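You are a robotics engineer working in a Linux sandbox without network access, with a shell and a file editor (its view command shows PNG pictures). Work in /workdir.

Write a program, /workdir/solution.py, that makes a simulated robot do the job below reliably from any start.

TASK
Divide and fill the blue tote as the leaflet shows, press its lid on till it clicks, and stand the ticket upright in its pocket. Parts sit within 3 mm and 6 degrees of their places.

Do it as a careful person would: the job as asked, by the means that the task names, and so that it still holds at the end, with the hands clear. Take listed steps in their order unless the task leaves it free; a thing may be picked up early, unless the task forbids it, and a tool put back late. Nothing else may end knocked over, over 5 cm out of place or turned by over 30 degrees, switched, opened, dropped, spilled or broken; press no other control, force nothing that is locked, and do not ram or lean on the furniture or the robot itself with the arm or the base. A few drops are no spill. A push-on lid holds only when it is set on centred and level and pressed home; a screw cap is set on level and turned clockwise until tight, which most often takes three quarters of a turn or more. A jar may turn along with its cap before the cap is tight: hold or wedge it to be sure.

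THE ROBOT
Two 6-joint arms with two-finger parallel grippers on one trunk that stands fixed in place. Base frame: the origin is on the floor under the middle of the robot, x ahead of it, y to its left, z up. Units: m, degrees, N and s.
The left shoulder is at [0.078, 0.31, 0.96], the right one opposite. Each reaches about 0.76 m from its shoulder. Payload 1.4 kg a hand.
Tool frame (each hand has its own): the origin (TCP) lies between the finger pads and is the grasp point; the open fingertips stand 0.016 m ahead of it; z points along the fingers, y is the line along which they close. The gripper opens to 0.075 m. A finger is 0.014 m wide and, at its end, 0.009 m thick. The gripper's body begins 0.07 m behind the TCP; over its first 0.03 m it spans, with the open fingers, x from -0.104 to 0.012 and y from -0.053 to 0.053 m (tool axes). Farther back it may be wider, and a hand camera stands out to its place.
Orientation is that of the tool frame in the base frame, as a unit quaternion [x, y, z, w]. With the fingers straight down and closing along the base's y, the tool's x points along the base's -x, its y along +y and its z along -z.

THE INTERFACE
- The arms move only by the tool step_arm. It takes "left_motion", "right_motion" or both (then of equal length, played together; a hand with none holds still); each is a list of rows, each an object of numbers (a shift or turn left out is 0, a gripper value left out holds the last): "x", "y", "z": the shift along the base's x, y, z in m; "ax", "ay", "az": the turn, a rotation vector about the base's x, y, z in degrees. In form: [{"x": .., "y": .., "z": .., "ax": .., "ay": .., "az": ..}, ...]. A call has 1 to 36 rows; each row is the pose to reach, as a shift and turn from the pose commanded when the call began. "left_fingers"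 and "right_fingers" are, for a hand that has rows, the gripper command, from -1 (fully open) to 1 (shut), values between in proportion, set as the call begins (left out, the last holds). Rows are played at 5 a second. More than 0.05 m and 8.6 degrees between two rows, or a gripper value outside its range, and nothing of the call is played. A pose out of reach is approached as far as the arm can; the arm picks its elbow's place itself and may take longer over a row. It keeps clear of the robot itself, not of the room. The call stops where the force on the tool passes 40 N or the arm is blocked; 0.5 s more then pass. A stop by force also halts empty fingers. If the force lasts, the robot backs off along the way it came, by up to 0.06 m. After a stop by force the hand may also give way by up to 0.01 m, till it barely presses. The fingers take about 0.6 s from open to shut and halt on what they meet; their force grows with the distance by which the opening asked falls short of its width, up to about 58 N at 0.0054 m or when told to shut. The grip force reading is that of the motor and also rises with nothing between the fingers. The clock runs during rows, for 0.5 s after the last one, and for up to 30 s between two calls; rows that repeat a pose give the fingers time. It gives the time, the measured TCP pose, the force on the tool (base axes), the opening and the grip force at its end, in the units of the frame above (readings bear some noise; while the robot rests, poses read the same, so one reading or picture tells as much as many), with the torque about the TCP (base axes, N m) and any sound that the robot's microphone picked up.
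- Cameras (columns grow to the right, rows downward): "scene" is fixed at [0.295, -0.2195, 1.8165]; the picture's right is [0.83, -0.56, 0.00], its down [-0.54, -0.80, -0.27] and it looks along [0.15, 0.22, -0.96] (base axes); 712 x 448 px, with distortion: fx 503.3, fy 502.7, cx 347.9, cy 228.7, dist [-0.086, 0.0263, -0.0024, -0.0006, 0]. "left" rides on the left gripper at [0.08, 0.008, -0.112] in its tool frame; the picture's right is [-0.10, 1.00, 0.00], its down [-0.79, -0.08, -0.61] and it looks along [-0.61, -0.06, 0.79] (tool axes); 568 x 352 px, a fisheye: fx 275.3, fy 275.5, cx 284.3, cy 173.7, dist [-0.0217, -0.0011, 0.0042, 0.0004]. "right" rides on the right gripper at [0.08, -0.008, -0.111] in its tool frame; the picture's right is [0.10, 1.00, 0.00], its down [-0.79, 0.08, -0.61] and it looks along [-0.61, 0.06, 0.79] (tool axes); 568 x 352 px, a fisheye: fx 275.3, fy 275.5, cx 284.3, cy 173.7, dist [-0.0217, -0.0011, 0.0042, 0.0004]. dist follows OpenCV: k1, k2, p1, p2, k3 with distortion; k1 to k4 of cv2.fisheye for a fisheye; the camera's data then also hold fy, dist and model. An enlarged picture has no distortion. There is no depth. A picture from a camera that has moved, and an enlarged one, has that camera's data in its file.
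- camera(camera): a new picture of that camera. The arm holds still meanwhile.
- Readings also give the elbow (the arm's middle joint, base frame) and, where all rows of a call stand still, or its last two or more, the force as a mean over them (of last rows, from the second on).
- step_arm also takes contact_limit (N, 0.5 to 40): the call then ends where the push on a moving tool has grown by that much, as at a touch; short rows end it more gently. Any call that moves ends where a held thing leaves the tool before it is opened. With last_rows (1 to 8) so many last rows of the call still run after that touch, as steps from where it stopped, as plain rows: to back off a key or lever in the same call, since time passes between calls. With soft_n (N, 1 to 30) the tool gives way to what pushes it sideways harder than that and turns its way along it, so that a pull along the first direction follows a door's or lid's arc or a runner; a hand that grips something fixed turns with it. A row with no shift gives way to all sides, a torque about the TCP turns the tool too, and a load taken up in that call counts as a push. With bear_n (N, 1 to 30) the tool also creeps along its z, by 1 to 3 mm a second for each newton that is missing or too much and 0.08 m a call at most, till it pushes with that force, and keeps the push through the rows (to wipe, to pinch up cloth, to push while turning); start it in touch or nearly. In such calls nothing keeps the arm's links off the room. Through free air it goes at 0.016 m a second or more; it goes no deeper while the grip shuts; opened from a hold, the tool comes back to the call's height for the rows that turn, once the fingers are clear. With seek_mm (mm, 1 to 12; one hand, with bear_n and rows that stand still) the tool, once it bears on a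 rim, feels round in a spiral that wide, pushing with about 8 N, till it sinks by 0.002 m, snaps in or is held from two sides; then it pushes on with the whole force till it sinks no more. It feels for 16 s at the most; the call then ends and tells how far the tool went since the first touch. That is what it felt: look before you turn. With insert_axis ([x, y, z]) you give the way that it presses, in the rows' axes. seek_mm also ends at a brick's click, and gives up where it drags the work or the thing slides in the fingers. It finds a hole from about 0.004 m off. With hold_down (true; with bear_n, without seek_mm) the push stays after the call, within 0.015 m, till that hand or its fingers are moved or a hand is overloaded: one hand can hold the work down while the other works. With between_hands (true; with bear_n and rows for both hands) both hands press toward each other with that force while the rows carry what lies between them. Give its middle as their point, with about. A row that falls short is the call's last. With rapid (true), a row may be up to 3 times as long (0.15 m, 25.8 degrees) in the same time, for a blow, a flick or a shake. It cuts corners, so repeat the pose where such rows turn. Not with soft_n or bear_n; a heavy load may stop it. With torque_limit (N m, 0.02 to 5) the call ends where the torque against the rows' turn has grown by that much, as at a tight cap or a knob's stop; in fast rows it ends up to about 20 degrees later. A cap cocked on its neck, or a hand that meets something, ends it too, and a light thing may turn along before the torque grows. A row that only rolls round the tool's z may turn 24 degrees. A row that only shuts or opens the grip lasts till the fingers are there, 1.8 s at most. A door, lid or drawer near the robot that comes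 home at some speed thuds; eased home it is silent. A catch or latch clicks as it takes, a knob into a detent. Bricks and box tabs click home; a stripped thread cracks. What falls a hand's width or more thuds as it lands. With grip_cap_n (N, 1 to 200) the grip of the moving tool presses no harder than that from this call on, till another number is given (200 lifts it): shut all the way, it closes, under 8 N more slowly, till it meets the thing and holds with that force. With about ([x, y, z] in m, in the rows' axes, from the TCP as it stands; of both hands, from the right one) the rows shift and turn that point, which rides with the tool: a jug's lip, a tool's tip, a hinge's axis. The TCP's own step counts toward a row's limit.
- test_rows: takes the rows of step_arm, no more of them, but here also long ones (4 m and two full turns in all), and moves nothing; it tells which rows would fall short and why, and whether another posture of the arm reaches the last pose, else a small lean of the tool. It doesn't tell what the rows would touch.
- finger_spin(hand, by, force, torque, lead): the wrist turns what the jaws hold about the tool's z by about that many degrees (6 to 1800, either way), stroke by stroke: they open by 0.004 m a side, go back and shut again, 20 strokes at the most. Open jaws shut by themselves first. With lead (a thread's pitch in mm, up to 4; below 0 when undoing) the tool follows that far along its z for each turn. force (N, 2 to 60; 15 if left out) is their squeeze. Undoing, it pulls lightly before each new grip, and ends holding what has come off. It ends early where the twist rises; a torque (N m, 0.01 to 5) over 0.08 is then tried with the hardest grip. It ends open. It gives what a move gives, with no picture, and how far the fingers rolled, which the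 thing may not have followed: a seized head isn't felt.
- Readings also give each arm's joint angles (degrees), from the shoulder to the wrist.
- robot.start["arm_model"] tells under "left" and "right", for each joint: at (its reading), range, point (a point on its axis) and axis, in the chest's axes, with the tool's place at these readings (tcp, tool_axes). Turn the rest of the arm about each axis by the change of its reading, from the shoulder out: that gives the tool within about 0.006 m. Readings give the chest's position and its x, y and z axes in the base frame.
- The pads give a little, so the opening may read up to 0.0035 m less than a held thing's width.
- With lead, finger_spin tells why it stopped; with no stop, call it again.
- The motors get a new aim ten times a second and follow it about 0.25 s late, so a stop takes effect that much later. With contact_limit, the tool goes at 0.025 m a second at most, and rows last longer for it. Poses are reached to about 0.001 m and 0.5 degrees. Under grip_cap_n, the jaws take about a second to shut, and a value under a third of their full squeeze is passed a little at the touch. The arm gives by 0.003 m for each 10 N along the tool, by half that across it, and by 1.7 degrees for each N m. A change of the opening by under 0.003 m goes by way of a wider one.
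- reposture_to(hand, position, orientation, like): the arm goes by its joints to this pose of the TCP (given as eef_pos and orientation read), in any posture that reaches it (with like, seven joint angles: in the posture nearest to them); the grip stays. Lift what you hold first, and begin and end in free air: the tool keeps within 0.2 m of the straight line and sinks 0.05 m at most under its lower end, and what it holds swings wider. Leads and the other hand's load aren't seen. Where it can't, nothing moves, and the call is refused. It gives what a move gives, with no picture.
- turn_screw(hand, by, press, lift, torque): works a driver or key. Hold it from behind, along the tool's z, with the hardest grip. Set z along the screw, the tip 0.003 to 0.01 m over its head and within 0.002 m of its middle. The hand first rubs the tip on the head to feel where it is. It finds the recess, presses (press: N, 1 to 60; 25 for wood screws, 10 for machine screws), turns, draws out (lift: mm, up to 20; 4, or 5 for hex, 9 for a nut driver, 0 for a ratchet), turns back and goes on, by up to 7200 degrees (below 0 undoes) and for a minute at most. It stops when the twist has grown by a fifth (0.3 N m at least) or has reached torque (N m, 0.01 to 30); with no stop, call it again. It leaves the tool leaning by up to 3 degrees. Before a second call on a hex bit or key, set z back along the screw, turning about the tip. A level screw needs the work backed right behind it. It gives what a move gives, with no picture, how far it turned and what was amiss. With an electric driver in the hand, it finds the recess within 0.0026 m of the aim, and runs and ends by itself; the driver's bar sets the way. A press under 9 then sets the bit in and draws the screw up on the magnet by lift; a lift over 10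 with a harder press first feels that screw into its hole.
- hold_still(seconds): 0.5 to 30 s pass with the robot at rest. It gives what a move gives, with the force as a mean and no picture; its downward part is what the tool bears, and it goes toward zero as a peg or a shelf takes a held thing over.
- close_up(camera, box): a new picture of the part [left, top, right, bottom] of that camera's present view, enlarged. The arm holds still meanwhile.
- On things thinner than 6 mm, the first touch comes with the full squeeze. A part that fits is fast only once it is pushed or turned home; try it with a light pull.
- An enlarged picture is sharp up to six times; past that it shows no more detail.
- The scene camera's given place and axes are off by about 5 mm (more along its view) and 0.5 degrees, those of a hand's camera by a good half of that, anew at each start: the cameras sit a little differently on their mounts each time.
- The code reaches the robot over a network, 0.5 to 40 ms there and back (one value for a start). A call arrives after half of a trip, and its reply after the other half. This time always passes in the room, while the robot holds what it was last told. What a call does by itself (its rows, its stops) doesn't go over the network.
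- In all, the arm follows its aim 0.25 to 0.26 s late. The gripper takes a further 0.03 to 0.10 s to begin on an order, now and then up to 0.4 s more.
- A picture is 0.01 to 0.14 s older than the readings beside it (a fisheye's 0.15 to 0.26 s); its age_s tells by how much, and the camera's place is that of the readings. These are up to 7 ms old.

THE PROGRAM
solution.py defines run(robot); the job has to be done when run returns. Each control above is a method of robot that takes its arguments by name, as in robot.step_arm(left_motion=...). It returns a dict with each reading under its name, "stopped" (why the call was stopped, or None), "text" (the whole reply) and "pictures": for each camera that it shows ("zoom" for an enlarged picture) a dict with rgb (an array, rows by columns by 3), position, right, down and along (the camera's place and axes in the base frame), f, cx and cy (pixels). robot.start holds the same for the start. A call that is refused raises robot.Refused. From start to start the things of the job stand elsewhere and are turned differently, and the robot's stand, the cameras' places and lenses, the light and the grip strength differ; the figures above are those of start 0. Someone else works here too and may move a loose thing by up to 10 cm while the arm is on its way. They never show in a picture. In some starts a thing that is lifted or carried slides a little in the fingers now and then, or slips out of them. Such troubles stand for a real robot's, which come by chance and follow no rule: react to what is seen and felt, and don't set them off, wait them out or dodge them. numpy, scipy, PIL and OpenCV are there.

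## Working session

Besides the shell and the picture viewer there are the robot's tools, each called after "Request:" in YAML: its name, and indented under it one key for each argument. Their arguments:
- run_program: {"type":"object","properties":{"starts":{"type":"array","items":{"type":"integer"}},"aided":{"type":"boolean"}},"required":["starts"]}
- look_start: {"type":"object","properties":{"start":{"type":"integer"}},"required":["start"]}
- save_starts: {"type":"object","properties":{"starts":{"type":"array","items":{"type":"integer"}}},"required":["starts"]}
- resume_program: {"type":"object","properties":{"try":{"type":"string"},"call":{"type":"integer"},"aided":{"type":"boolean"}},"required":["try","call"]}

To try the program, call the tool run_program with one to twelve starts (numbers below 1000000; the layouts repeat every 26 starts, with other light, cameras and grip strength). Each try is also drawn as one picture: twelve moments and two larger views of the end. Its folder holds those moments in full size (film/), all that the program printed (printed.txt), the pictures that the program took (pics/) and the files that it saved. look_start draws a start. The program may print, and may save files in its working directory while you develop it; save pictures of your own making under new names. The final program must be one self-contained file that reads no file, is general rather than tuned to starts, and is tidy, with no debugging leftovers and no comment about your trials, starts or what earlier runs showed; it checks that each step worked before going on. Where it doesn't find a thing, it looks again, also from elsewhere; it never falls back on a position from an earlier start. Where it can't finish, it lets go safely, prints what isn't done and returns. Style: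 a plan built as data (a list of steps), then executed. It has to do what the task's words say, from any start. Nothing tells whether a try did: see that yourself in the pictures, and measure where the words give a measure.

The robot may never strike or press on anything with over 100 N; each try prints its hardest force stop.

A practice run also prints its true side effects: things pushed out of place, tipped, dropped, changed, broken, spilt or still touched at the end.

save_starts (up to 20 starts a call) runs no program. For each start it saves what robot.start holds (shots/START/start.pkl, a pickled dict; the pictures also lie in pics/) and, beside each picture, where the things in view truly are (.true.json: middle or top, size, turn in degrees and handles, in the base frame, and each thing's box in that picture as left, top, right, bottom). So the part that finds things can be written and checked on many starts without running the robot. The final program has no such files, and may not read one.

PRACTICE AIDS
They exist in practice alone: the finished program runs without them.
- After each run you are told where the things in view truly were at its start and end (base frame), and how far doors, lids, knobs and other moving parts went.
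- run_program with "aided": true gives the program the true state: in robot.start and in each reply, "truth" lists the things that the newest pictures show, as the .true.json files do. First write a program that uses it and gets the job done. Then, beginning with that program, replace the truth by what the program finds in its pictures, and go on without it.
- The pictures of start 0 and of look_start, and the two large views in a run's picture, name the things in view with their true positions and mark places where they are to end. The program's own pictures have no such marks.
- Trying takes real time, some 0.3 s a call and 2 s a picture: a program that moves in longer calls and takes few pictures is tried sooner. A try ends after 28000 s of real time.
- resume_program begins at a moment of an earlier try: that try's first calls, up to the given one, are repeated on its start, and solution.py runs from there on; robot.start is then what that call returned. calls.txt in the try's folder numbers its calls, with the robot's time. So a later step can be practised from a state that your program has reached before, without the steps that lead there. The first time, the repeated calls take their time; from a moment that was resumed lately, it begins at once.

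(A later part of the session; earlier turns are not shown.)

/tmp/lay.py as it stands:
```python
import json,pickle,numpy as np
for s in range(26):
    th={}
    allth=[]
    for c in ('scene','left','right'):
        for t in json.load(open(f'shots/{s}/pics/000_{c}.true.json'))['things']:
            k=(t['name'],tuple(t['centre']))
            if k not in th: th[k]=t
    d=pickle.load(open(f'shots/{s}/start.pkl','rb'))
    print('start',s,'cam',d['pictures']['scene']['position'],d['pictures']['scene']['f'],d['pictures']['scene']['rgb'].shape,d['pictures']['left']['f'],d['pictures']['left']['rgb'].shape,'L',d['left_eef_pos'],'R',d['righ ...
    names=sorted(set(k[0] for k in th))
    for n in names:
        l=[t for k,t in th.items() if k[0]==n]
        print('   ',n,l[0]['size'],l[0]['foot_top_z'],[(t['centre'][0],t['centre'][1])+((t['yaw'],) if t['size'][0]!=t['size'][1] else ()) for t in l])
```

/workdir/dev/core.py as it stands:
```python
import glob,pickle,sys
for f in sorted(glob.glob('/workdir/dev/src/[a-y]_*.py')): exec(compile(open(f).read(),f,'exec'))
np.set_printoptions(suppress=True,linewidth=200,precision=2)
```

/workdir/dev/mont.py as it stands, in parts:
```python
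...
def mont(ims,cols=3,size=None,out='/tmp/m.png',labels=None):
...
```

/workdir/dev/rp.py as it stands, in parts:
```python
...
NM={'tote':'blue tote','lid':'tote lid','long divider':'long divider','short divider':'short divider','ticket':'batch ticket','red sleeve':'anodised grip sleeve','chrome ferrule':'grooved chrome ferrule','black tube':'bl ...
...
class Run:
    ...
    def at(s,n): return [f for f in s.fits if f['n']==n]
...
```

```bash
cd /workdir/dev; cat src/i_work.py
```

```text
# ---------------------------------------------------------------- handling things

SURE = {TOTE: 0.6, CLOSED: 0.5, LID: 0.6, RACK: 0.45, LONG: 0.5, SHORT: 0.5, TICKET: 0.35, SLEEVE: 0.35, FERRULE: 0.35, SPACER: 0.35}
DIM = 0.18
IN_HAND = (2, 1, 2, 0.3, 2, 0.4), (5, 2, 6, 0.3, 8, 0.4)
EDGE_ON = 0.1, 1, 0.1, 0.3, 0.1, 0.4
DRAWS = (12, 6), (20, 10), (28, 14), (36, 20)
FLOOR = 4.0
PLACES = {LONG: [shift(0, y, FLOOR) for y in (13, -24)], SHORT: [standing(x, 0, FLOOR, 90) for x in (-21.5, 21.5)],
          **{tube: [shift(x, y, FLOOR) for x in (0, -43, 43)] for tube, y in zip(TUBES, (34.5, -5.5, -40))}}


def corners(thing, margin=14):
    shape = thing.shape
    low, high = ([-shape.radius] * 2 + [0], [shape.radius] * 2 + [60]) if shape in TUBES else (shape.low.min(0), shape.high.max(0))
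    return place(thing.pose, list(itertools.product(*zip(np.subtract(low, margin), np.add(high, margin)))))


class Worker(Scene):
    """Picks things up and sets them down, looking before each touch."""
    grip = None

    def refit(self, view, thing, *spreads):
        """Update a thing from a view, trying the spreads in turn; tell whether it was seen."""
        sure = DIM if thing.shape is LONG and thing.base is self.tote else SURE[thing.shape]
        for spread in spreads:
            match = view.fit(self.group(thing), thing.pose, spread, self.others(thing))
            if thing is self.rack and match.score > 0.35:
                match = self.refit_rack(view, match)
            if match.score > sure and match.points > 45:
                thing.put(match.pose, thing.base)
                return True
        return False

    def refit_rack(self, view, match):
        """Better a match of the rack by seeing how each plate sits and leans in its slot."""
        rack = self.rack
        for _ in range(2):
            rack.put(match.pose)
            for part in self.things:
                if part.base is rack:
                    self.refit(view, part, (1.5, 0.1, 0.02, 3, 0.02, 0.02))
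            match = view.fit(self.group(rack), levelled(rack.pose, rack.position[2]), CLOSE, self.others(rack))
        return match

    def refit_held(self, view):
        """See how the held thing sits: square to the pads, along which it can slide and turn."""
        thing, hold = self.grip.thing, self.grip.hold.pose
        thing.local = twist(untwist(thing.local @ hold) * [1, 1, 1, 0, 1, 0]) @ inverse(hold)
        if thing.shape in (LONG, SHORT) and self.grip.is_firm():
            self.refit(view, thing, EDGE_ON)
            thing.put(view.fit_end(thing.shape, thing.pose), thing.base)
            return self.refit(view, thing, EDGE_ON)
        order = [1, 0, 2, 4, 3, 5] if abs(hold[0, 1]) > 0.7 else slice(None)
        return self.grip.is_firm() and self.refit(view, thing, *np.array(IN_HAND)[:, order])

    def traces(self, views, thing, area):
        """Where the views may show a thing at rest, as (match, pose); a tube may have toppled."""
        others = [(other.shape, other.pose) for other in self.things if thing not in (other, other.base)]
        rests = [(self.group(thing), np.eye(4), MAT if thing is self.tote else RACK_FLOOR if thing is self.rack else TABLE)]
        if thing.shape in TUBES:
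            toppled = thing.shape.toppled
            shape, offset = appearance(thing.shape, toppled)
            rests += [([(shape, toppled @ offset)], toppled, floor) for floor in (TABLE, MAT + 42)]
        if thing is self.lid:
            rests += [(alone(LID), np.eye(4), MAT + 42)]
        for group, offset, floor in rests:
            for _, match in self.spot(views, group, floor, area, others):
                pose = match.pose if thing in (self.tote, self.lid) else levelled(match.pose, floor) @ offset
                turned = thing in (self.tote, self.rack) and pose[:3, 0] @ thing.pose[:3, 0] < 0
                afloat = floor > RACK_FLOOR and apart(match.pose, self.tote.pose) > 85 or abs(match.pose[2, 3] - floor) > 20
                if match.score > max(SURE[thing.shape], 0.45) and match.points > 90 and not turned and not afloat:
                    if clearance(place(pose, [[0, 0, 45 if thing is self.lid else thing.shape.height / 2]]), others) > 8:
                        yield match, pose

    def find(self, arm, thing):
        """Look for a thing that isn't where it was, from one side after another and at last all over the table."""
        found = []
        for side in ALL_ROUND:
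            found += self.traces(self.circle(arm, thing.position, [side], 150), thing, thing.position[:2] + [[-200], [200]])
            if any(match.score > SURE[thing.shape] + 0.2 and match.points > 140 for match, _ in found):
                break
        else:
            found += self.traces(self.sweep(), thing, AREA)
        if not found:
            raise Trouble(f"the {thing.name} can't be found")
        _, pose = max(found, key=lambda trace: trace[0].merit - apart(trace[1], thing.pose) / 2000)
        note("FOUND", thing.name, pose[:3, 3], (pose - thing.pose)[:3, 3], round(tilt_of(pose)), [(round(m.score, 2), m.points) for m, _ in found])
        if thing.shape in TUBES and tilt_of(pose) < 45 and np.abs(place(inverse(self.tote.pose), pose[:3, 3])[:2]).max() < 55:
            thing.put(self.tote.pose @ levelled(inverse(self.tote.pose) @ pose, FLOOR), self.tote)
        else:
            thing.put(pose)

    def hover(self, arm, stand, target, heights, tolerance, width=None, rise=35):
        """Bring the tool to `target(height)`, which depends on `stand`, till the camera sees it there."""
        stage, held = 0, self.grip and self.grip.thing
        for _ in range(8):
            arm.settle(arm.within_reach(target(heights[stage])), rise, width=width if stage or held else 0)
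            view = self.view(arm, np.vstack([corners(thing) for thing in (stand, held) if thing]))
            if held and not (self.refit_held(view) or stage and self.grip.is_firm()):
                raise Trouble(f"the {held.name} isn't seen in the fingers")
            if not self.refit(view, stand, NEAR if tilt_of(stand.pose) < 45 else LYING):
                self.find(arm, stand)
                raise Trouble(f"the {stand.name} wasn't where it had been")
            point = held.local if held else shift(z=16)
            wanted, reached = arm.within_reach(target(heights[stage])) @ point, arm.pose @ point
            error, off = untwist(inverse(wanted) @ reached), apart(wanted, reached)
            note("hover", stand.name, error)
            if stage and off < tolerance and np.abs(error[3:]).max() < 1.5 * tolerance:
                break
            stage = int(off < 15)
        if not stage or off > 2 * tolerance + 1 or arm.margin(target(0)) < -4:
            raise Trouble(f"the hand doesn't come to rest over the {stand.name}")

    def fetch(self, grip):
        """Line the fingers up over a thing and grip it."""
        arm, thing, hold = grip.arm, grip.thing, grip.hold

        def gripped():
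            """The thing's pose once the fingers have shut: they set a leaning divider straight."""
            racked = thing.base is self.rack and thing.shape is not TICKET
            return self.rack.pose @ levelled(thing.local, 0) if racked else thing.pose

        thing.put(thing.pose @ grip.start, thing.base)
        self.call(arm)
        self.hover(arm, thing.base or thing, lambda z: shift(z=z) @ gripped() @ hold.pose, (60, 28), 2.0, hold.opening)
        arm.move(gripped() @ hold.pose, step=10, rest=2)
        note("down", untwist(inverse(arm.target) @ arm.pose))
        arm.grip(0, hold.force)
        note("width", arm.width)
        if not grip.is_firm():
            arm.grip(hold.opening)
            arm.lift(70)
            raise Trouble(f"the fingers missed the {thing.name}")
        thing.put(gripped(), arm)
        thing.local[1, 3] = 0 if thing is not self.tote else thing.local[1, 3]
        self.grip = grip

    def release(self, gap, base=None):
        arm, thing = self.grip.arm, self.grip.thing
        self.grip = None
        thing.put(thing.pose, base)
        arm.grip(min(arm.width + gap, OPEN))
        arm.lift(70)

    def easiest(self, shape, goal):
        """The best grip on any thing of a shape that isn't in its place yet; one that is in the tote comes first."""
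        loose = [thing for thing in self.things if thing.shape is shape and not thing.in_place]
        if not loose:
            self.note_tubes(self.sweep())
            raise Trouble(f"a {shape.name} is missing")
        loose = [thing for thing in loose if thing.base is self.tote] or loose
        return min((best_grip(self.arms, thing, self.tote.pose @ goal, self.others(thing)) for thing in loose),
                   key=lambda grip: (grip.cost, grip.thing.position[0]))

    def take(self, shape, goal):
        """Pick up the handiest thing of a shape, unless one is held; return the arm, the thing and its goal."""
        if not self.grip:
            grip = self.easiest(shape, goal)
            for _ in range(2):
                if grip.cost == np.inf and shape in TUBES + (LID,):
                    self.relay(grip.thing, self.tote.pose @ goal, self.others(grip.thing))
                    grip = self.easiest(shape, goal)
            if grip.cost == np.inf:
                raise Trouble(f"the {shape.name} is out of reach")
            note("TAKE", shape.name, grip.arm.side, round(180 - tilt_of(grip.hold.pose)), round(grip.cost, 1))
            racked = grip.thing.base is self.rack
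            self.fetch(grip)
            if racked:
                self.draw_rack()
            grip.arm.lift(85)
        return self.grip.arm, self.grip.thing, goal @ self.grip.end

    def drawn_racks(self):
        """Poses of the rack a little nearer than it first stood."""
        return [self.rack_home @ shift(y=-way) @ turn("z", sense * angle) for way, angle in DRAWS for sense in (-1, 1)]

    def short_cost(self, rack, tote):
        """How hard it is to take the short dividers that are left from the rack to the tote, at those poses."""
        others = [(other.shape, other.pose) for other in self.things if other.base is None and other not in (self.rack, self.tote)]
        shorts = [part for part in self.things if part.base is self.rack and part.shape is SHORT]
        if shorts and clearance(place(rack, RACK.top_edge()[0]), others + [(TOTE, tote)]) < 3:
            return np.inf
        others += [(RACK, rack), (TOTE, tote)] + [(LONG, tote @ goal) for goal in PLACES[LONG]]
        return max((best_grip([self.left], Thing(SHORT, rack @ levelled(part.local, 0)), tote @ goal, others, RESERVE).cost
                    for part in shorts for goal in PLACES[SHORT]), default=0)

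    def draw_rack(self):
        """Draw the rack a little nearer by the gripped divider, if those behind it are hard to reach."""
        arm, rack = self.grip.arm, self.rack
        now, *places = [levelled(pose, rack.position[2]) for pose in [rack.pose] + self.drawn_racks()]
        hand = inverse(now) @ arm.pose
        costs = [max(self.short_cost(pose, self.tote.pose), 6) if arm.margin(pose @ hand) > -3 else np.inf for pose in places]
        if min(costs) + 1 < self.short_cost(now, self.tote.pose):
            note("DRAW", np.argmin(costs) + 1, np.array(costs))
            arm.drag(places[np.argmin(costs)] @ hand)
            note("DRAW", untwist(inverse(places[np.argmin(costs)] @ hand) @ arm.pose))
            rack.put(levelled(arm.pose @ inverse(hand), now[2, 3]))

    def free_spots(self, thing):
        """Places among the other things where a thing can stand on the table, the nearest first."""
        about = np.array([other.position for other in self.things if other.base is None] + [self.berth[:3, 3] + [90, -250, 0]])
        yaws = np.add((0, -25, 25, -45, 45) if thing is self.lid else (0,), bearing(thing.pose[:, 0]))
        spots = [standing(x, y, TABLE, yaw) for x in np.arange(self.berth[0, 3], about[:, 0].max(), 20)
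                 for y in np.arange(about[:, 1].min(), about[:, 1].max(), 20) for yaw in yaws]
        rim, others = thing.shape.top_edge()[0] * [1, 1, 0.2], self.others(thing)
        far = max(place(thing.pose, rim)[:, 0].max(), about[:, 0].max() + 20)
        for spot in sorted(spots, key=lambda spot: apart(spot, thing.pose))[:400 * len(yaws)]:
            points = place(spot, rim)
            if points[:, 0].max() <= far and clearance(points, others) > 22 and (thing is self.lid or apart(spot, self.berth) > 160):
                yield spot

    def best_stop(self, thing, stops, later, most):
        """Of (stop, goal) pairs, the first from which a thing easily goes on, or the best of `most`, as (cost, grip, stop)."""
        ways = [(np.inf, None, None)]
        for (stop, goal), grip in zip(stops, best_grips(self.arms, thing, (stop for stop, _ in stops), self.others(thing))):
            if grip.cost < np.inf:
                onward = best_grip(self.arms, Thing(thing.shape, stop), goal, later, 2 * RESERVE)
                ways.append((onward.cost + grip.cost / 10, grip, stop))
                if onward.cost < 5.5 or len(ways) > most:
                    break
        return min(ways, key=lambda way: way[0])

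    def relay(self, thing, goal, later):
        """Set a thing that no grip takes to its goal on a free spot from which one does, among the `later` bodies.

        A toppled tube that can't be stood up is laid down so that it can.
        """
        spots = list(self.free_spots(thing))
        cost, grip, spot = self.best_stop(thing, [(spot, goal) for spot in spots], later, 40)
        if cost == np.inf and tilt_of(thing.pose) > 45:
            stops = [(spot @ turn("z", yaw) @ thing.shape.toppled, spot) for spot in spots[::3] for yaw in range(0, 180, 30)]
            cost, grip, spot = self.best_stop(thing, stops, later, 60)
        if cost == np.inf:
            raise Trouble(f"the {thing.name} is out of reach")
        note("RELAY", thing.name, thing.position, spot[:3, 3], grip.arm.side, round(180 - tilt_of(grip.hold.pose)))
        self.fetch(grip)
        grip.arm.lift(85)
        self.set_down(spot @ grip.end)

    def set_down(self, spot):
        """Put the held thing on the table."""
        arm, thing = self.grip.arm, self.grip.thing
        arm.settle(shift(z=40) @ spot @ inverse(thing.local), 45)
        self.refit_held(self.view(arm, corners(thing)))
        arm.settle(shift(z=20) @ spot @ inverse(thing.local), 30)
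        arm.move(shift(z=-3) @ spot @ inverse(thing.local), step=7, rest=2)
        self.release(18)
        thing.put(shift(*(thing.pose - spot)[:2, 3]) @ spot)

    def offset(self, thing, goal):
        return untwist(inverse(self.tote.pose @ goal) @ thing.pose)

    def line_up(self, goal, heights, tolerance=1.0, rise=35):
        arm, thing = self.grip.arm, self.grip.thing
        self.hover(arm, self.tote, lambda z: self.tote.pose @ shift(z=z) @ goal @ inverse(thing.local), heights, tolerance, rise=rise)

    def guide(self, poses, swing=0.0):
        """Lead the held thing through poses in the tote's frame, the first joint pulling `swing` degrees aside."""
        arm, thing = self.grip.arm, self.grip.thing
        poses = [self.tote.pose @ pose @ inverse(thing.local) for pose in poses]
        arm.target = poses[-1]
        arm.play([arm.joints(pose) + [swing, 0, 0, 0, 0, 0] for pose in poses + poses[-1:] * 2])

    def lower(self, goal, path):
        """Lower the held thing along (x, y, z) steps from its goal; tell the height that it got to."""
        arm, thing = self.grip.arm, self.grip.thing
        self.guide([goal @ shift(*step) for step in path])
        note("lower", path[-1][2], self.offset(thing, goal), arm.reply[arm.side + "_ft_force"])
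        return self.offset(thing, goal)[2]

    def sink(self, goal, heights, ahead=0.0):
        """Lower the held thing to one height after another, each step steered against the stray of the last."""
        steer = np.zeros(3)
        for z in heights:
            wanted = np.array([ahead if z < 30 else ahead / 2, 0, z])
            self.lower(goal, [wanted + steer])
            yield z, self.offset(self.grip.thing, goal)
            steer = np.clip(steer + [0.65, 0.55, 0.4] * (wanted - self.offset(self.grip.thing, goal)[:3]), [-4, -4, -9], 4)

    def slide_in(self, mouth, bias, heights, rise=35):
        """A plate comes down a little to one end of its slot and slides along till that end drops in too."""
        outward = (inverse(self.tote.pose @ mouth) @ turn("z", self.grip.arm.radial(self.tote.position)))[:2, :2]
        along, inward = np.array([np.sign(outward[0] @ [1, -1]), 0]), np.array([0, -outward[1, 0]])
        slide = (-1.2, 0, 5), (-1.2, 0.5, 0.5), (0.3, 1, -0.5), (1.8, 1, -1.5), (1.8, 0.5, -5), (0.6, 0, -8), (0, 0, -12)
        self.line_up(mouth @ shift(*(bias - 1.2) * along), heights, rise=rise)
        return self.lower(mouth, [(*(bias + x) * along + y * inward, z) for x, y, z in slide])

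    def recover(self):
        """Rise clear after a trouble, and look for a thing that has left the fingers."""
        for arm in self.arms:
            if arm.pose[2, 3] < 860:
                if 0.7 < arm.width < 8 and not self.grip:
                    arm.grip(arm.width + 12)
                arm.lift(865 - arm.pose[2, 3])
        if self.grip:
            self.grip.arm.grip(0, self.grip.hold.force)
            if not self.grip.is_firm():
                arm, thing, self.grip = self.grip.arm, self.grip.thing, None
                note("DROP", thing.name, thing.position, place(inverse(self.tote.pose), thing.position))
                thing.put(levelled(thing.pose, TABLE))
                self.find(arm, thing)

    def withdraw(self):
        """Set down whatever is still held, and take both hands away."""
        if self.grip:
            arm, thing = self.grip.arm, self.grip.thing
            spots = (spot @ way for spot in self.free_spots(thing) for way in symmetries(thing.shape, spot))
            self.set_down(next((spot for spot in spots if arm.margin(shift(z=40) @ spot @ inverse(thing.local)) > 0),
                               self.tote.pose @ shift(z=44)))
        for arm in self.arms:
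            self.park(arm)
```

```bash
cd /workdir/dev; cat src/j_job.py src/k_run.py; cat devtail.py xa.py; cat rp.py
```

```text
# ---------------------------------------------------------------- the steps of the job

BIASES = 0, -0.6, 0.6, -1.2, 1.2, 0
RIB_TOP, EASY = 41.0, 11.5
LID_PLACE = shift(z=38)
TICKET_PLACE = shift(0, -64, FLOOR)


def cornered(end, x, z, lean=8):
    """The ticket at its pocket, with the lower corner at that end down at `x` and `z`."""
    return standing(end * x, -66.5, z, -1.3 * end) @ turn("x", lean) @ turn("y", 4.5 * end) @ shift(-32 * end)


class Packer(Worker):
    """Each step does its part of the job and checks it, or raises Trouble."""

    def choose_berth(self):
        """Settle how the tote is to stand, on its spot or just beside it, so that the hands can put everything in."""
        arm, home = self.left, self.tote.position
        ticket = next(part for part in self.things if part.shape is TICKET)
        racks = [self.rack.pose] + self.drawn_racks()[-2:]
        moves = [(0, 0), (arm.radial(home), -25), (bearing(home), 30)]
        rim = [place(turn("z", angle), [88, 0, 25]) for angle in range(0, 360, 10)]

        def berth(move, yaw):
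            return standing(*place(standing(*home, move[0]), [move[1], 0, 0]), arm.radial(home) + yaw)

        @functools.cache
        def cost(move, yaw):
            pose = berth(move, yaw)
            return 20 / np.clip(clearance(place(pose, rim), self.others(self.tote)), 2, 15) + np.minimum([
                min(self.short_cost(rack, pose) + (rack is not racks[0]) for rack in racks),
                best_grip([arm], ticket, pose @ cornered(self.far_end(pose), 28, 20), [(CLOSED, pose)], RESERVE).cost,
                best_grip(self.arms, Thing(LID, pose @ LID_PLACE), pose @ LID_PLACE, []).cost / 2], 15).sum()

        def bother(move, yaw):
            return abs(move[1]) / 40 + abs(wrap(arm.radial(home) + yaw - bearing(self.tote.pose[:, 0]))) / 180 + abs(wrap(2 * yaw)) / 100

        least = np.inf
        for move, yaw in sorted(itertools.product(moves, [side + yaw for side in (0, 180) for yaw in range(-20, 21, 5)]), key=lambda way: bother(*way)):
            if bother(move, yaw) + EASY < least:
                total = bother(move, yaw) + max(cost(move, yaw - 5), cost(move, yaw + 5), EASY)
                least, self.berth = (total, berth(move, yaw)) if total < least else (least, self.berth)

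    def face_tote(self):
        note("YAW", bearing(self.tote.pose[:, 0]), bearing(self.berth[:, 0]))
        for _ in range(5):
            angle = wrap(bearing(self.berth[:, 0]) - bearing(self.tote.pose[:, 0]))
            if abs(angle) < 6 and apart(self.tote.pose, self.berth) < 15:
                return
            self.turn_tote(self.left, angle)
        raise Trouble("the tote doesn't turn")

    def ready_lid(self):
        """Bring the lid nearer now if the filled tote would stand in the hand's way."""
        later = [(FILLED, self.tote.pose)] + [(shape, pose) for shape, pose in self.others(self.lid) if shape not in TUBES]
        if best_grip(self.arms, self.lid, self.tote.pose @ LID_PLACE, later, 1.5 * RESERVE).cost == np.inf:
            self.relay(self.lid, self.tote.pose @ LID_PLACE, later)

    def turn_tote(self, arm, angle):
        """Take the tote by its wall to its berth, and turn it as far towards the angle as the wrist goes."""
        tote = self.tote

        def sweep(hold):
            poses = [standing(*self.berth[:2, 3], tote.position[2], bearing(tote.pose[:, 0]) + part) @ hold.pose
                     for part in np.linspace(0, angle, int(abs(angle) / 6) + 2)]
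            return list(itertools.takewhile(lambda pose: effort(arm, pose, hold.opening, [], 12) < np.inf, poses))

        hold = max(holds(TOTE), key=lambda hold: len(sweep(hold)) - effort(arm, tote.pose @ hold.pose, hold.opening, self.others(tote)))
        self.fetch(Grip(0, arm, tote, hold, np.eye(4), np.eye(4)))
        poses = sweep(hold)
        arm.lift(20)
        arm.move(shift(z=24) @ poses[0], step=15)
        arm.play([arm.joints(shift(z=24) @ pose) for pose in poses])
        arm.move(shift(z=-3) @ poses[-1], step=9, rest=2)
        self.release(14)
        if not self.refit(self.view(arm, corners(tote)), tote, ROUGH):
            self.find(arm, tote)

    def inspect(self, view, thing, goal, spread):
        """Look at a thing that was put into the tote; return whether it is seen, and its offset from its goal."""
        thing.put(self.tote.pose @ goal, self.tote)
        thing.tries += 1
        self.refit(view, self.tote, NEAR)
        seen = self.refit(view, thing, spread)
        note("PLACED", thing.name, seen, place(inverse(self.tote.pose), thing.position), self.offset(thing, goal))
        return seen, self.offset(thing, goal)

    def slot_divider(self, shape, goal):
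        """Where a divider comes down on the ribs, the height of that touch tells how low it hangs in the fingers."""
        arm, thing, goal = self.take(shape, goal)
        for bias in BIASES:
            height = self.slide_in(goal @ shift(z=RIB_TOP - FLOOR), bias, (24, 11))
            if height > -6:
                thing.put(shift(z=np.clip(height, -1.5, 1.5) - height) @ thing.pose, arm)
            elif (height := self.lower(goal, [(0, 0, z) for z in (20, 15, 10, 5, -1, -3)])) < 12:
                break
            arm.lift(54 - self.offset(thing, goal)[2])
        else:
            raise Trouble(f"the {thing.name} doesn't go into its slots")
        if height > 1.5:
            self.lower(goal, [(0, 0, -4 - min(height, 5))])
        self.release(8, self.tote)
        for view in self.circle(arm, self.tote.position, [(40, 15, 290)]):
            seen, offset = self.inspect(view, thing, goal, (0.7, 1.5, 5, 2, 4, 1.5))
            if thing.tries < 3 and (not seen or max(abs(offset[1:])) > 4):
                raise Trouble(f"the {thing.name} isn't home in its slots")
        thing.put(self.tote.pose @ goal, self.tote)
        thing.in_place = True

    def stand_tube(self, shape, goal):
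        arm, thing, goal = self.take(shape, goal)
        for _ in range(4):
            self.line_up(goal @ shift(0.5), (76, 50), 1.2)
            if self.lower_tube(thing, goal):
                break
            arm.lift(62 - self.offset(thing, goal)[2])
        else:
            raise Trouble(f"the {thing.name} doesn't go into its cell")
        self.release(9, self.tote)
        _, offset = self.inspect(self.view(arm, corners(self.tote)), thing, goal, (3, 3, 0.5, 0.3, 0.3, 0.01))
        along, across = goal[:2, :2] @ (offset[:2] + [0.7, 0])
        off = np.hypot(along, min(abs(across), 2))
        if shape is not SLEEVE and off > 2.2 + 0.2 * thing.tries:
            raise Trouble(f"the {thing.name} stands {off:.1f} mm off its place")
        thing.put(self.tote.pose @ goal, self.tote)
        thing.in_place = True

    def lower_tube(self, tube, goal):
        """Lower a tube till it stands, or till the fingers are just above the dividers; tell whether it got so far."""
        least = TOTE.height + 1 - FLOOR - place(inverse(tube.local), hand_points(self.grip.hold.width))[:, 2].min()
        for z, offset in self.sink(goal, np.maximum((44, 39, 33, 27, 17, 9, 2, -1.5, -2, -3, -4), least), 1.4):
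            if z < max(least + 0.1, 0) and offset[2] < max(least + 2, 1) or z < 20 and offset[2] > 33:
                break
        return offset[2] < max(least, 0) + 6

    def clicked(self):
        return any("snap" in arm.heard for arm in self.arms)

    def close_tote(self):
        if not self.lid.in_place:
            self.set_lid()
        if not self.clicked():
            self.press_lid()
        if not self.clicked():
            self.lid.in_place = False
            raise Trouble("the lid didn't click")
        self.tote.shape = CLOSED
        self.things = [thing for thing in self.things if thing.base is not self.tote and thing is not self.lid]

    def set_lid(self):
        arm, lid, goal = self.take(LID, LID_PLACE)
        for _ in range(5):
            self.line_up(goal, (50, 35), 1.2)
            for z, offset in self.sink(goal, (30, 25, 20, 15, 11, 9, 6, 3, 0, -2, -3, -4)):
                if z == 15:
                    self.refit(self.view(arm, corners(self.tote)), self.tote, CLOSE)
                if z < 0 and offset[2] < 2.5 and np.hypot(*offset[:2]) < 2.5:
                    self.release(20)
                    lid.in_place = True
                    return
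                if offset[2] > z + 12:
                    break
            arm.lift(45 - offset[2])
        raise Trouble("the lid doesn't go over the rim")

    def press_lid(self):
        """Press ever harder on the middle of the handle, with the fingers shut, till the lid snaps."""
        def touching(arm, tilt, z=0):
            return shift(*place(self.lid.pose, [0, 0, 54 + z])) @ tip_at(0, 0, 0, arm.radial(self.lid.position), tilt)

        arm, tilt = min(itertools.product(self.arms, (10, 20, 30, 40)),
                        key=lambda way: effort(way[0], touching(*way), 0, [], 2 * RESERVE) + way[1] / 25)
        handle = functools.partial(touching, arm, tilt)
        self.call(arm)
        self.hover(arm, self.lid, handle, (40, 15), 1.5, width=0)
        arm.move(handle(), step=5, rest=2)
        for depth in range(30, 140, 12):
            clicked = self.clicked()
            arm.play([arm.pressing(handle(), depth)] * 3)
            note("press", depth, (arm.pose - handle())[:3, 3], arm.reply[arm.side + "_ft_force"])
            if clicked or arm.reply[arm.side + "_ft_force"][2] > 30:
                break
        arm.play([arm.joints(handle())] * 2)
        arm.lift(60)

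    def far_end(self, tote):
        """1 if the pocket's +x end is the one farther from the left shoulder, else -1."""
        return np.sign(np.cos(np.radians(bearing(tote[:, 0]) - self.left.radial(tote[:, 3]))))

    def pocket_ticket(self):
        """The ticket is held by its edges and leans outward, so that the fingers pass the lid.

        One corner goes in through the pocket's open front and follows its back to the end, till the other drops in.
        """
        end = self.far_end(self.tote.pose)
        arm, ticket, _ = self.take(TICKET, cornered(end, 28, 20))

        def bottom():
            return place(inverse(self.tote.pose) @ ticket.pose, [[32, 0, 0], [-32, 0, 0]])

        def aim(x, z, steeper=0):
            lean = np.degrees(np.arctan((6 - ticket.local[0, 3]) / 29)) + spare
            return cornered(end, x, z, np.clip(lean, 6, 12) - steeper) @ self.grip.end

        def lead(start, goal, swing):
            self.guide([aim(*point) for point in np.linspace(start, goal, 4)[1:]], -end * arm.sign * swing)
            note("go", goal, bottom().ravel(), untwist(inverse(self.tote.pose) @ ticket.pose @ inverse(self.grip.end))[3:], arm.reply[arm.side + "_ft_force"])

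        for spare in 2, 4, 0.5, 3:
            self.hover(arm, self.tote, lambda z: self.tote.pose @ aim(22, 30 + z) @ inverse(ticket.local), (50, 0), 1.5, rise=55)
            note("go", untwist(ticket.local))
            lead((22, 30), (22, 17), 0)
            lead((22, 17), (22, 17), 1.7)
            for x in range(38, 54, 3):
                lead((x - 6, 15), (x, 15), 1.5)
                if bottom()[:, 2].max() < 20.5:
                    break
            lead((35, 15, 0), (34, 8, 1.5), 1.0)
            seen = self.refit(self.view(arm, corners(self.tote)), self.tote, NEAR)
            note("go", seen, bottom().ravel())
            if bottom()[:, 2].max() < 18.5 and bottom()[:, 1].mean() > -66:
                break
            arm.lift(30)
        else:
            raise Trouble("the ticket doesn't go into the pocket")
        self.release(20, self.tote)
        ticket.in_place = True

    def check_ticket(self):
        """Look at the pocket's front to see whether the ticket stands in it and hides the blue wall."""
        ticket = next(thing for thing in self.things if thing.shape is TICKET)
        face = [[(x, 0, z) for x in range(-24, 25, 6) for z in (24, 30, 36)]]
        inward = np.sign(wrap(bearing(self.tote.pose[:, 1]) - self.left.radial(self.tote.position)))
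        for swing, tilt in (60, 15), (45, 25), (75, 5):
            for view in self.circle(self.left, place(self.tote.pose, [0, -50, 20]), [(inward * swing, tilt, 270)], 100):
                ticket.put(self.tote.pose @ TICKET_PLACE, self.tote)
                seen = self.refit(view, self.tote, NEAR) and self.refit(view, ticket, (1, 1.5, 4, 5, 2, 1))
                offset = self.offset(ticket, TICKET_PLACE)
                blue = likeness("blue", view.sample(view.rgb, view.project(place(ticket.pose, face))[0])).mean()
                note("PLACED", "ticket", seen, offset, blue)
                if seen and blue < 0.4 and offset[2] < 5.5 and np.abs(offset[3:]).max() < 6:
                    return
        raise Trouble("the ticket isn't seen upright in its pocket")


# ---------------------------------------------------------------- the plan and its execution

TRIES = 7
PLAN = [
    ("find the things on the table", Packer.survey),
    ("choose how the tote is to stand", Packer.choose_berth),
    ("turn the tote towards the left hand", Packer.face_tote),
    ("have the lid within reach", Packer.ready_lid),
    *[(f"slot in a {shape.name}", Packer.slot_divider, shape, goal) for shape in (LONG, SHORT) for goal in PLACES[shape]],
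    *[(f"stand a {shape.name} in its cell", Packer.stand_tube, shape, goal) for shape in TUBES for goal in PLACES[shape]],
    ("press the lid on till it clicks", Packer.close_tote),
    ("stand the ticket in its pocket", Packer.pocket_ticket),
    ("see that the ticket stands upright", Packer.check_ticket),
]


def attempt(robot, packer, words, action, *arguments):
    """Do a step, again after each trouble; tell whether it worked."""
    for count in range(TRIES):
        try:
            if count:
                packer.recover()
            action(packer, *arguments)
            return True
        except (Trouble, robot.Refused, ValueError, cv2.error) as trouble:
            note("trouble", trouble)
            print(f"Trouble while trying to {words}: {trouble}")
    return False


def run(robot):
    packer = Packer(robot)
    done = len(list(itertools.takewhile(lambda step: attempt(robot, packer, *step), PLAN)))
    clear = attempt(robot, packer, "take the hands away", Packer.withdraw)
    undone = list(dict.fromkeys(step[0] for step in PLAN[done:])) + ["take the hands away"] * (not clear)
    print("Not done: " + "; ".join(undone) if undone else "The tote is filled and shut, and the ticket stands in its pocket.")


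# ---------------------------------------------------------------- development only
import pickle, time, traceback
np.set_printoptions(suppress=True, linewidth=200, precision=1)
SHAPES = {s.name: s for s in (TOTE, CLOSED, LID, RACK, LONG, SHORT, TICKET) + TUBES}
class Proxy:
    def __init__(self, robot): self.robot, self.start, self.Refused, self.n, self.last, self.calls = robot, robot.start, robot.Refused, 0, robot.start, []
    def __getattr__(self, name):
        def call(**k):
            r = getattr(self.robot, name)(**k); self.n += 1
            if name != 'close_up':
                self.last = r; self.calls.append((self.n, {a: b for a, b in r.items() if a not in ('pictures', 'truth')}))
                tail = r['text'].split('\n')[0]
                if 'commanded pose now' in r['text'] and not r['stopped'] or r.get('heard') and 'snap' not in str(r['heard']):
                    print('  #%d' % self.n, r['stopped'], [l[:150] for l in r['text'].split('\n') if any(w in l for w in ('click', 'thud', 'heard', 'sound', 'short'))])
            else: self.truth = r.get('truth')
            return r
        return call
FITS = []
NOTES = open('notes.txt', 'w')
def note(*a):
    print('#%d' % PROXY.n, *a, file=NOTES, flush=True)
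    if a[0] in LOUD: print('#%d' % PROXY.n, *a)
LOUD = ('LID', 'PRESS', 'TROUBLE')
_init, _fit = View.__init__, View.fit
def init(self, picture, arm, hands):
    _init(self, picture, arm, hands); self.n = PROXY.n; self.truth = PROXY.truth
    self.rec = dict(n=self.n, side=arm.side, q=arm.q, f=self.focal, c=self.centre, hands=[(h.width, h.pose) for h in hands], truth=self.truth, offset=arm.offset, mount=arm.mount)
def fit(self, group, guess, spread, others=()):
    m = _fit(self, group, guess, spread, others)
    FITS.append(dict(view=self.rec, offset=self.arm.offset, mount=self.arm.mount, group=[(s.name, p) for s, p in group], guess=guess, spread=spread, others=[(s.name, p) for s, p in others], pose=m.pose, score=m.score, points=m.points, info=m.information, last=self.n == PROXY.n))
    return m
View.__init__, View.fit = init, fit
def save(w, extra=None):
    ix = lambda b: None if b is None else b.side if isinstance(b, Arm) else w.things.index(b)
    pickle.dump(dict(arms=[{k: v for k, v in a.__dict__.items() if k not in ('robot', 'reply', 'lens')} for a in w.arms], lens=[{k: v for k, v in a.lens.items() if k != 'rgb'} for a in w.arms],
                     things=[(t.name, t.local, ix(t.base)) for t in w.things], extra=extra, n=PROXY.n), open('state%03d.pkl' % PROXY.n, 'wb'))
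def restore(cls, robot, path):
    d = pickle.load(open(path, 'rb')); w = cls.__new__(cls); w.arms = []
    for a, lens in zip(d['arms'], d['lens']):
        arm = Arm.__new__(Arm); arm.__dict__.update(a); arm.robot, arm.lens, arm.reply = robot, lens, robot.start; w.arms.append(arm)
    w.left, w.right = w.arms; w.things = []
    for n, local, _ in d['things']: t = Thing(SHAPES[n], local); w.things.append(t)
    for t, (_, _, b) in zip(w.things, d['things']): t.base = None if b is None else getattr(w, b) if isinstance(b, str) else w.things[b]
    w.tote, w.lid, w.rack = [[t for t in w.things if t.shape is s][0] for s in (TOTE, LID, RACK)]; PROXY.n = d['n']
    return w, d['extra']
job = run
def run(robot):
    global PROXY
    PROXY = Proxy(robot); t0 = time.time()
    try: main(PROXY)
    except Exception: traceback.print_exc(limit=-3, file=__import__('sys').stdout)
    finally: pickle.dump((FITS, PROXY.calls), open('log.pkl', 'wb')); print('calls', PROXY.n, 'time', PROXY.last['time'])
LOUD=('FOUND','RELAY','DROP','FEW','DRAW')
def main(robot): job(robot)
from dv import *
SH={s.name:s for s in (TOTE,CLOSED,LID,RACK,LONG,SHORT,TICKET,GLINT,End(LONG))+TUBES}; SH["ends"]=SH["end"]
NM={'tote':'blue tote','lid':'tote lid','long divider':'long divider','short divider':'short divider','ticket':'batch ticket','red sleeve':'anodised grip sleeve','chrome ferrule':'grooved chrome ferrule','black tube':'blacked spacer tube'}
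class H:
    def __init__(s,w,p): s.width,s.pose=w,p
class Run:
    def __init__(s,name):
        s.dir=(glob.glob('/workdir/runs/%s'%name) or sorted(glob.glob('/workdir/runs/%s*'%name)))[-1]; s.fits,c=pickle.load(open(s.dir+'/log.pkl','rb')); s.calls=dict(c)
        zs=[int(l.split()[0]) for l in open(s.dir+'/calls.txt') if l.split()[-1]=='close_up']; s.files=dict(zip(zs,sorted(glob.glob(s.dir+'/pics/*zoom.png'),key=lambda p:int(p.split('/')[-1].split('_')[0]))))
        for f in s.fits: f['n']=f['view']['n']; f['G']=[(SH[n],p) for n,p in f['group']]; f['O']=[(SH[n],p) for n,p in f['others']]; f['name']=f['group'][0][0] if len(f['group'])==1 else 'rack'
    WB=True
    def gain(s,side): return white_balance(cv2.imread(s.dir+'/pics/000_%s.png'%side)[...,::-1]) if s.WB else np.ones(3,np.float32)
    def view(s,f):
        r=f['view']; a=RecArm(r['side'],f['mount']); a.offset=f['offset']; a.q=r['q']; a.gain=s.gain(r['side'])
        raw=cv2.imread(s.files[r['n']])[...,::-1]
        off,a.offset,a.mount=a.offset,r['offset'],r['mount']
        v=View(dict(rgb=raw,f=r['f'],cx=r['c'][0],cy=r['c'][1]),a,[H(*h) for h in r['hands']]); v.raw=raw; a.offset,a.mount=off,f['mount']; return v
    def at(s,n): return [f for f in s.fits if f['n']==n]
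    def pic(s,n,k=1,last=9):
        F=s.at(n)[-last:]; v=s.view(F[0]); im=overlay(v,[],k)
        for j,f in enumerate(F):
            for u in v.contour(f['G'],f['pose'],f['O'])[0]: cv2.circle(im,tuple(np.round(((u+.5)*k-.5)*8).astype(int)),6,[(0,255,0),(0,255,255),(0,0,255)][j%3],-1,cv2.LINE_AA,3)
        return im
    def table(s,a=0,b=9999):
        for f in s.fits:
            if a<=f['n']<=b and f['last']: print(f['n'],f['view']['side'][0],f['name'],'%.2f'%f['score'],f['points'],np.round(untwist(inverse(f['guess'])@f['pose']),1))
    def truth(s,n,name): return [(np.round(np.array(t['centre'])*1e3).astype(int).tolist(),t['yaw']) for t in s.at(n)[0]['view']['truth'] or [] if t['name']==NM[name]]
    def show(s,ns,cols=3,size=None,k=1): mont([s.pic(n,k) if s.at(n) else cv2.imread(s.files[n]) for n in ns],cols,size,labels=ns)
```

```bash
cd /workdir/dev; cp -r src src_v10; cat dv.py | head -60; grep -n "DROP\|FOUND\|trouble" ../runs/041_start206/notes.txt | cut -c1-200; python3 - <<'E'
from rp import *
r=Run('041_start206')
print(sorted(r.files)[-50:])
E
cat t65.py; cat t66.py
```

```text
from core import *
from mont import mont
from lay import layout
MOUNT={'left':twist([79.9,7.7,-111.5,-28.43,-31.34,91.76]),'right':twist([80.2,-7.9,-111.5,-30.58,-27.72,81.10])}
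def q6(r,h): q=r[h+'_joint angles']; return np.array([q[0],q[1],q[3],q[4],q[5],q[6]])
class FakeArm:
    def __init__(s,r,h): s.sign=1 if h=='left' else -1; s.q=q6(r,h); s.width=r[h+'_width']*1e3; s.mount=MOUNT[h]; s.offset=np.zeros(6)
    def eye_at(s,q): return forward(s.sign,q+s.offset)@s.mount
    @property
    def pose(s): return forward(s.sign,s.q+s.offset)
def oldviews(run):
    log=pickle.load(open(f'/workdir/runs/{run}/log.pkl','rb')); V={}
    for i,(n,k,r) in enumerate(log):
        if 'left_eef_pos' in r: last=r
        if n=='close_up' and k['camera']!='scene':
            a=FakeArm(last,k['camera']); V[i]=View(r['pictures']['zoom'],a,[a]); V[i].raw=r['pictures']['zoom']['rgb']; V[i].truth=r.get('truth')
    names=sorted(int(f.split('/')[-1][:3]) for f in glob.glob(f'/workdir/runs/{run}/pics/*zoom.png'))
    return dict(zip(names,V.values()))
def overlay(v,items,k=1,mask=True,others=()):
    im=np.ascontiguousarray(getattr(v,'raw',v.rgb).astype(np.uint8)[...,::-1])
    if mask: im[cv2.morphologyEx(v.free,cv2.MORPH_GRADIENT,np.ones((2,2),np.uint8))>0]=(255,0,255)
    im=cv2.resize(im,None,fx=k,fy=k,interpolation=cv2.INTER_CUBIC)
    for j,(g,T) in enumerate(items):
        for u in v.contour(g,T,others)[0]: cv2.circle(im,tuple(np.round(((u+.5)*k-.5)*8).astype(int)),6,[(0,255,0),(0,255,255),(0,0,255)][j%3],-1,cv2.LINE_AA,3)
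    return im
def one(s): return [(s,np.eye(4))]
def tpose(t):
    T=standing(t['centre'][0]*1e3,t['centre'][1]*1e3,t['foot_top_z'][0]*1e3,t['yaw'])
    return T@shift(y=5.5) if t['name']=='blue tote' else T
def show(T): return np.r_[T[:3,3],untwist(turn('z',-bearing(T[:,0]))@T)[3:5],bearing(T[:,0])]
def ortho(v,T,axis,val,ra,rb,s=8,gamma=0.7,grid=5):
    import v0
    return v0.ortho(dict(rgb=v.raw,f=v.focal,cx=v.centre[0],cy=v.centre[1]),(lambda M:(M.__setitem__((slice(0,3),3),M[:3,3]/1e3),M)[1])(inverse(v.eye)@T),axis,val,ra,rb,s,gamma,grid)
class RecArm:
    def __init__(s,side,mount): s.side=side; s.sign=1 if side=='left' else -1; s.mount=s.nominal_mount=mount; s.offset=np.zeros(6)
    def eye_at(s,q): return forward(s.sign,q+s.offset)@s.mount
    @property
    def pose(s): return forward(s.sign,s.q+s.offset)
def recviews(run):
    log=pickle.load(open(f'/workdir/runs/{run}/log.pkl','rb')); A={}; V=[]
    for r in log:
        a=A.setdefault(r['side'],RecArm(r['side'],r['mount'])); a.q=r['q']; a.width=r['width']; p=dict(r['pic']); p['rgb']=cv2.imdecode(p['rgb'],1)
        v=View(p,a,[a]); v.raw=p['rgb']; v.tag=r['tag']; v.rec=r; V.append(v)
    return A,V
142:#187 trouble the left arm stopped: stopped in row 9 (left hand): the held thing left the tool; the commanded pose is now the measured one
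143:#188 DROP red sleeve [531.8  58.5 821. ] [ 154.8 -105.3   77.4]
151:#209 trouble the red sleeve can't be found
161:#234 trouble the red sleeve can't be found
171:#259 trouble the red sleeve can't be found
181:#284 trouble the red sleeve can't be found
191:#309 trouble the red sleeve can't be found
201:#334 trouble the red sleeve can't be found
[233, 234, 238, 240, 242, 245, 248, 249, 251, 252, 255, 256, 258, 259, 263, 265, 267, 270, 273, 274, 276, 277, 280, 281, 283, 284, 288, 290, 292, 295, 298, 299, 301, 302, 305, 306, 308, 309, 313, 315, 317, 320, 323, 324, 326, 327, 330, 331, 333, 334]
from rp import *
import sys,time
rec=[]
for run in sys.argv[2:]:
    R=Run(run); last=-99
    for n in sorted({f['n'] for f in R.fits}):
        F={}
        for f in R.at(n): F.setdefault(f['name'],f)
        for nm in ('chrome ferrule',):
            if nm in F and 'tote' in F and F[nm]['last'] and tuple(F[nm]['spread'])[:3]==(2,1,2):
                d,t=F[nm],F['tote']; tr=d['view']['truth']; hand=forward(1 if d['view']['side']=='left' else -1,d['view']['q']+d['offset']); S=SH[nm]
                T=tpose([x for x in tr if x['name']=='blue tote'][0]); Ds=[x for x in tr if x['name']==NM[nm] and x['centre'][2]>0.8]
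                if not Ds: continue
                D=max(Ds,key=lambda x:x['centre'][2]); c=place(t['pose']@inverse(T),np.array(D['centre'])*1e3)
                v=R.view(d); out=[]; t0=time.time()
                for s,p in [(0,0)]+[(s,p) for s in (0,8,16,24) for p in (0,-20,20,-40,40) if s or p]:
                    g=d['guess']@shift(z=50)@turn('y',p)@shift(z=-50-s)
                    m=v.fit(alone(S),g,(3,1,3,0.3,6,0.4) if s or p else IN_HAND[0],d['O'])
                    out.append((s,p,m.score,m.points,*(inverse(d['guess'])[:3,:3]@(place(m.pose,[0,0,30])-c)),tilt_of(m.pose)-D['tilt']))
                rec.append((run,n,nm,np.array(out),time.time()-t0))
pickle.dump(rec,open(sys.argv[1],'wb'))
import pickle,numpy as np
np.set_printoptions(suppress=True,linewidth=200,precision=2)
rec=pickle.load(open('/tmp/a.pkl','rb'))+pickle.load(open('/tmp/b.pkl','rb')); print(len(rec),np.mean([r[4] for r in rec]))
for nm in ('chrome ferrule',):
    Q=[]
    for run,n,k,o,_ in rec:
        if k!=nm: continue
        mer=o[:,2]*o[:,3]/(o[:,3]+100); e=np.linalg.norm(o[:,4:7],axis=1); good=e<5; b=mer.argmax()
        Q.append((o[0,2],mer[0],mer[~good].max(initial=0)))
        if not good[0] or not good[b]: print(run[4:],n,k[0],'first %.2f/%.2f err %.0f'%(o[0,2],mer[0],e[0]),'| best %.2f/%.2f err %.0f'%(o[b,2],mer[b],e[b]),o[b,:2],'| best good %.2f'%mer[good].max(initial=0))
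    print(nm,len(Q),np.percentile(Q,[5,50,95],axis=0).T.ravel())
```

```bash
cd /workdir/dev; python3 - <<'E'
from rp import *
r=Run('041_start206')
ns=[n for n in sorted(r.files) if 188<n<=209]
print(ns)
for n in ns[:4]:
    F=r.at(n)
    if F: print(n,[ (np.round(np.array(t['centre'])*1e3).tolist(),t['yaw'],t.get('tilt')) for t in F[0]['view']['truth'] if t['name'] in (NM['red sleeve'],NM['lid'])])
mont([cv2.imread(r.files[n]) for n in ns[:4]],2,(600,400),labels=ns[:4])
E
```

```text
[190, 192, 195, 198, 199, 201, 202, 205, 206, 208, 209]
190 [([561.0, -59.0, 770.0], -9.0, 0), ([518.0, 97.0, 772.0], -31.0, 52), ([403.0, 231.0, 777.0], -60.0, 0), ([560.0, 197.0, 767.0], -87.0, 0)]
192 [([561.0, -59.0, 770.0], -9.0, 0), ([518.0, 97.0, 772.0], -31.0, 52), ([403.0, 231.0, 777.0], -60.0, 0), ([560.0, 197.0, 767.0], -87.0, 0)]
195 [([561.0, -59.0, 770.0], -9.0, 0), ([518.0, 97.0, 772.0], -31.0, 52), ([403.0, 231.0, 777.0], -60.0, 0), ([560.0, 197.0, 767.0], -87.0, 0)]
198 [([561.0, -59.0, 770.0], -9.0, 0), ([518.0, 97.0, 772.0], -31.0, 52), ([403.0, 231.0, 777.0], -60.0, 0), ([560.0, 197.0, 767.0], -87.0, 0)]Traceback (most recent call last):
  File "<stdin>", line 8, in <module>
  File "/workdir/dev/mont.py", line 7, in mont
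    if size: c=cv2.resize(c,None,fx=size/w,fy=size/w,interpolation=cv2.INTER_AREA if size<w else cv2.INTER_CUBIC)
                                    ~~~~^~
TypeError: unsupported operand type(s) for /: 'tuple' and 'int'
```

View /tmp/m.png

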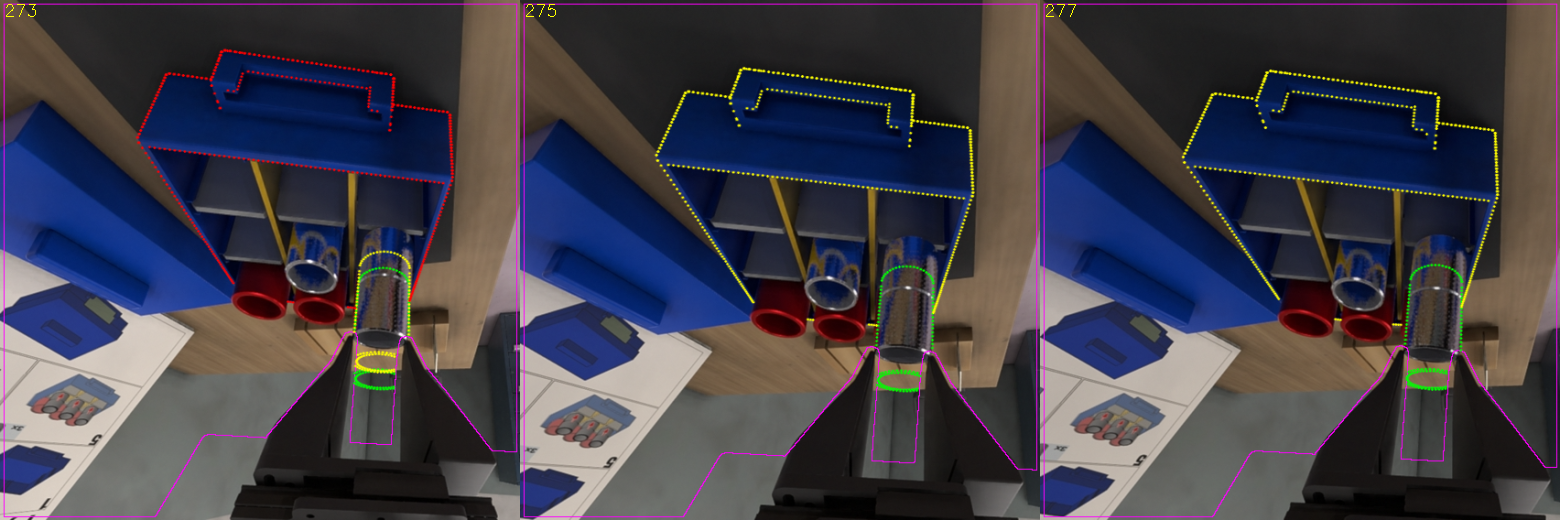

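```bash
cd /workdir/dev; python3 - <<'E'
from rp import *
r=Run('041_start206')
ns=[190,192,195,198]
mont([cv2.imread(r.files[n]) for n in ns],4,400,labels=ns)
E
```

```text
(no output)
```

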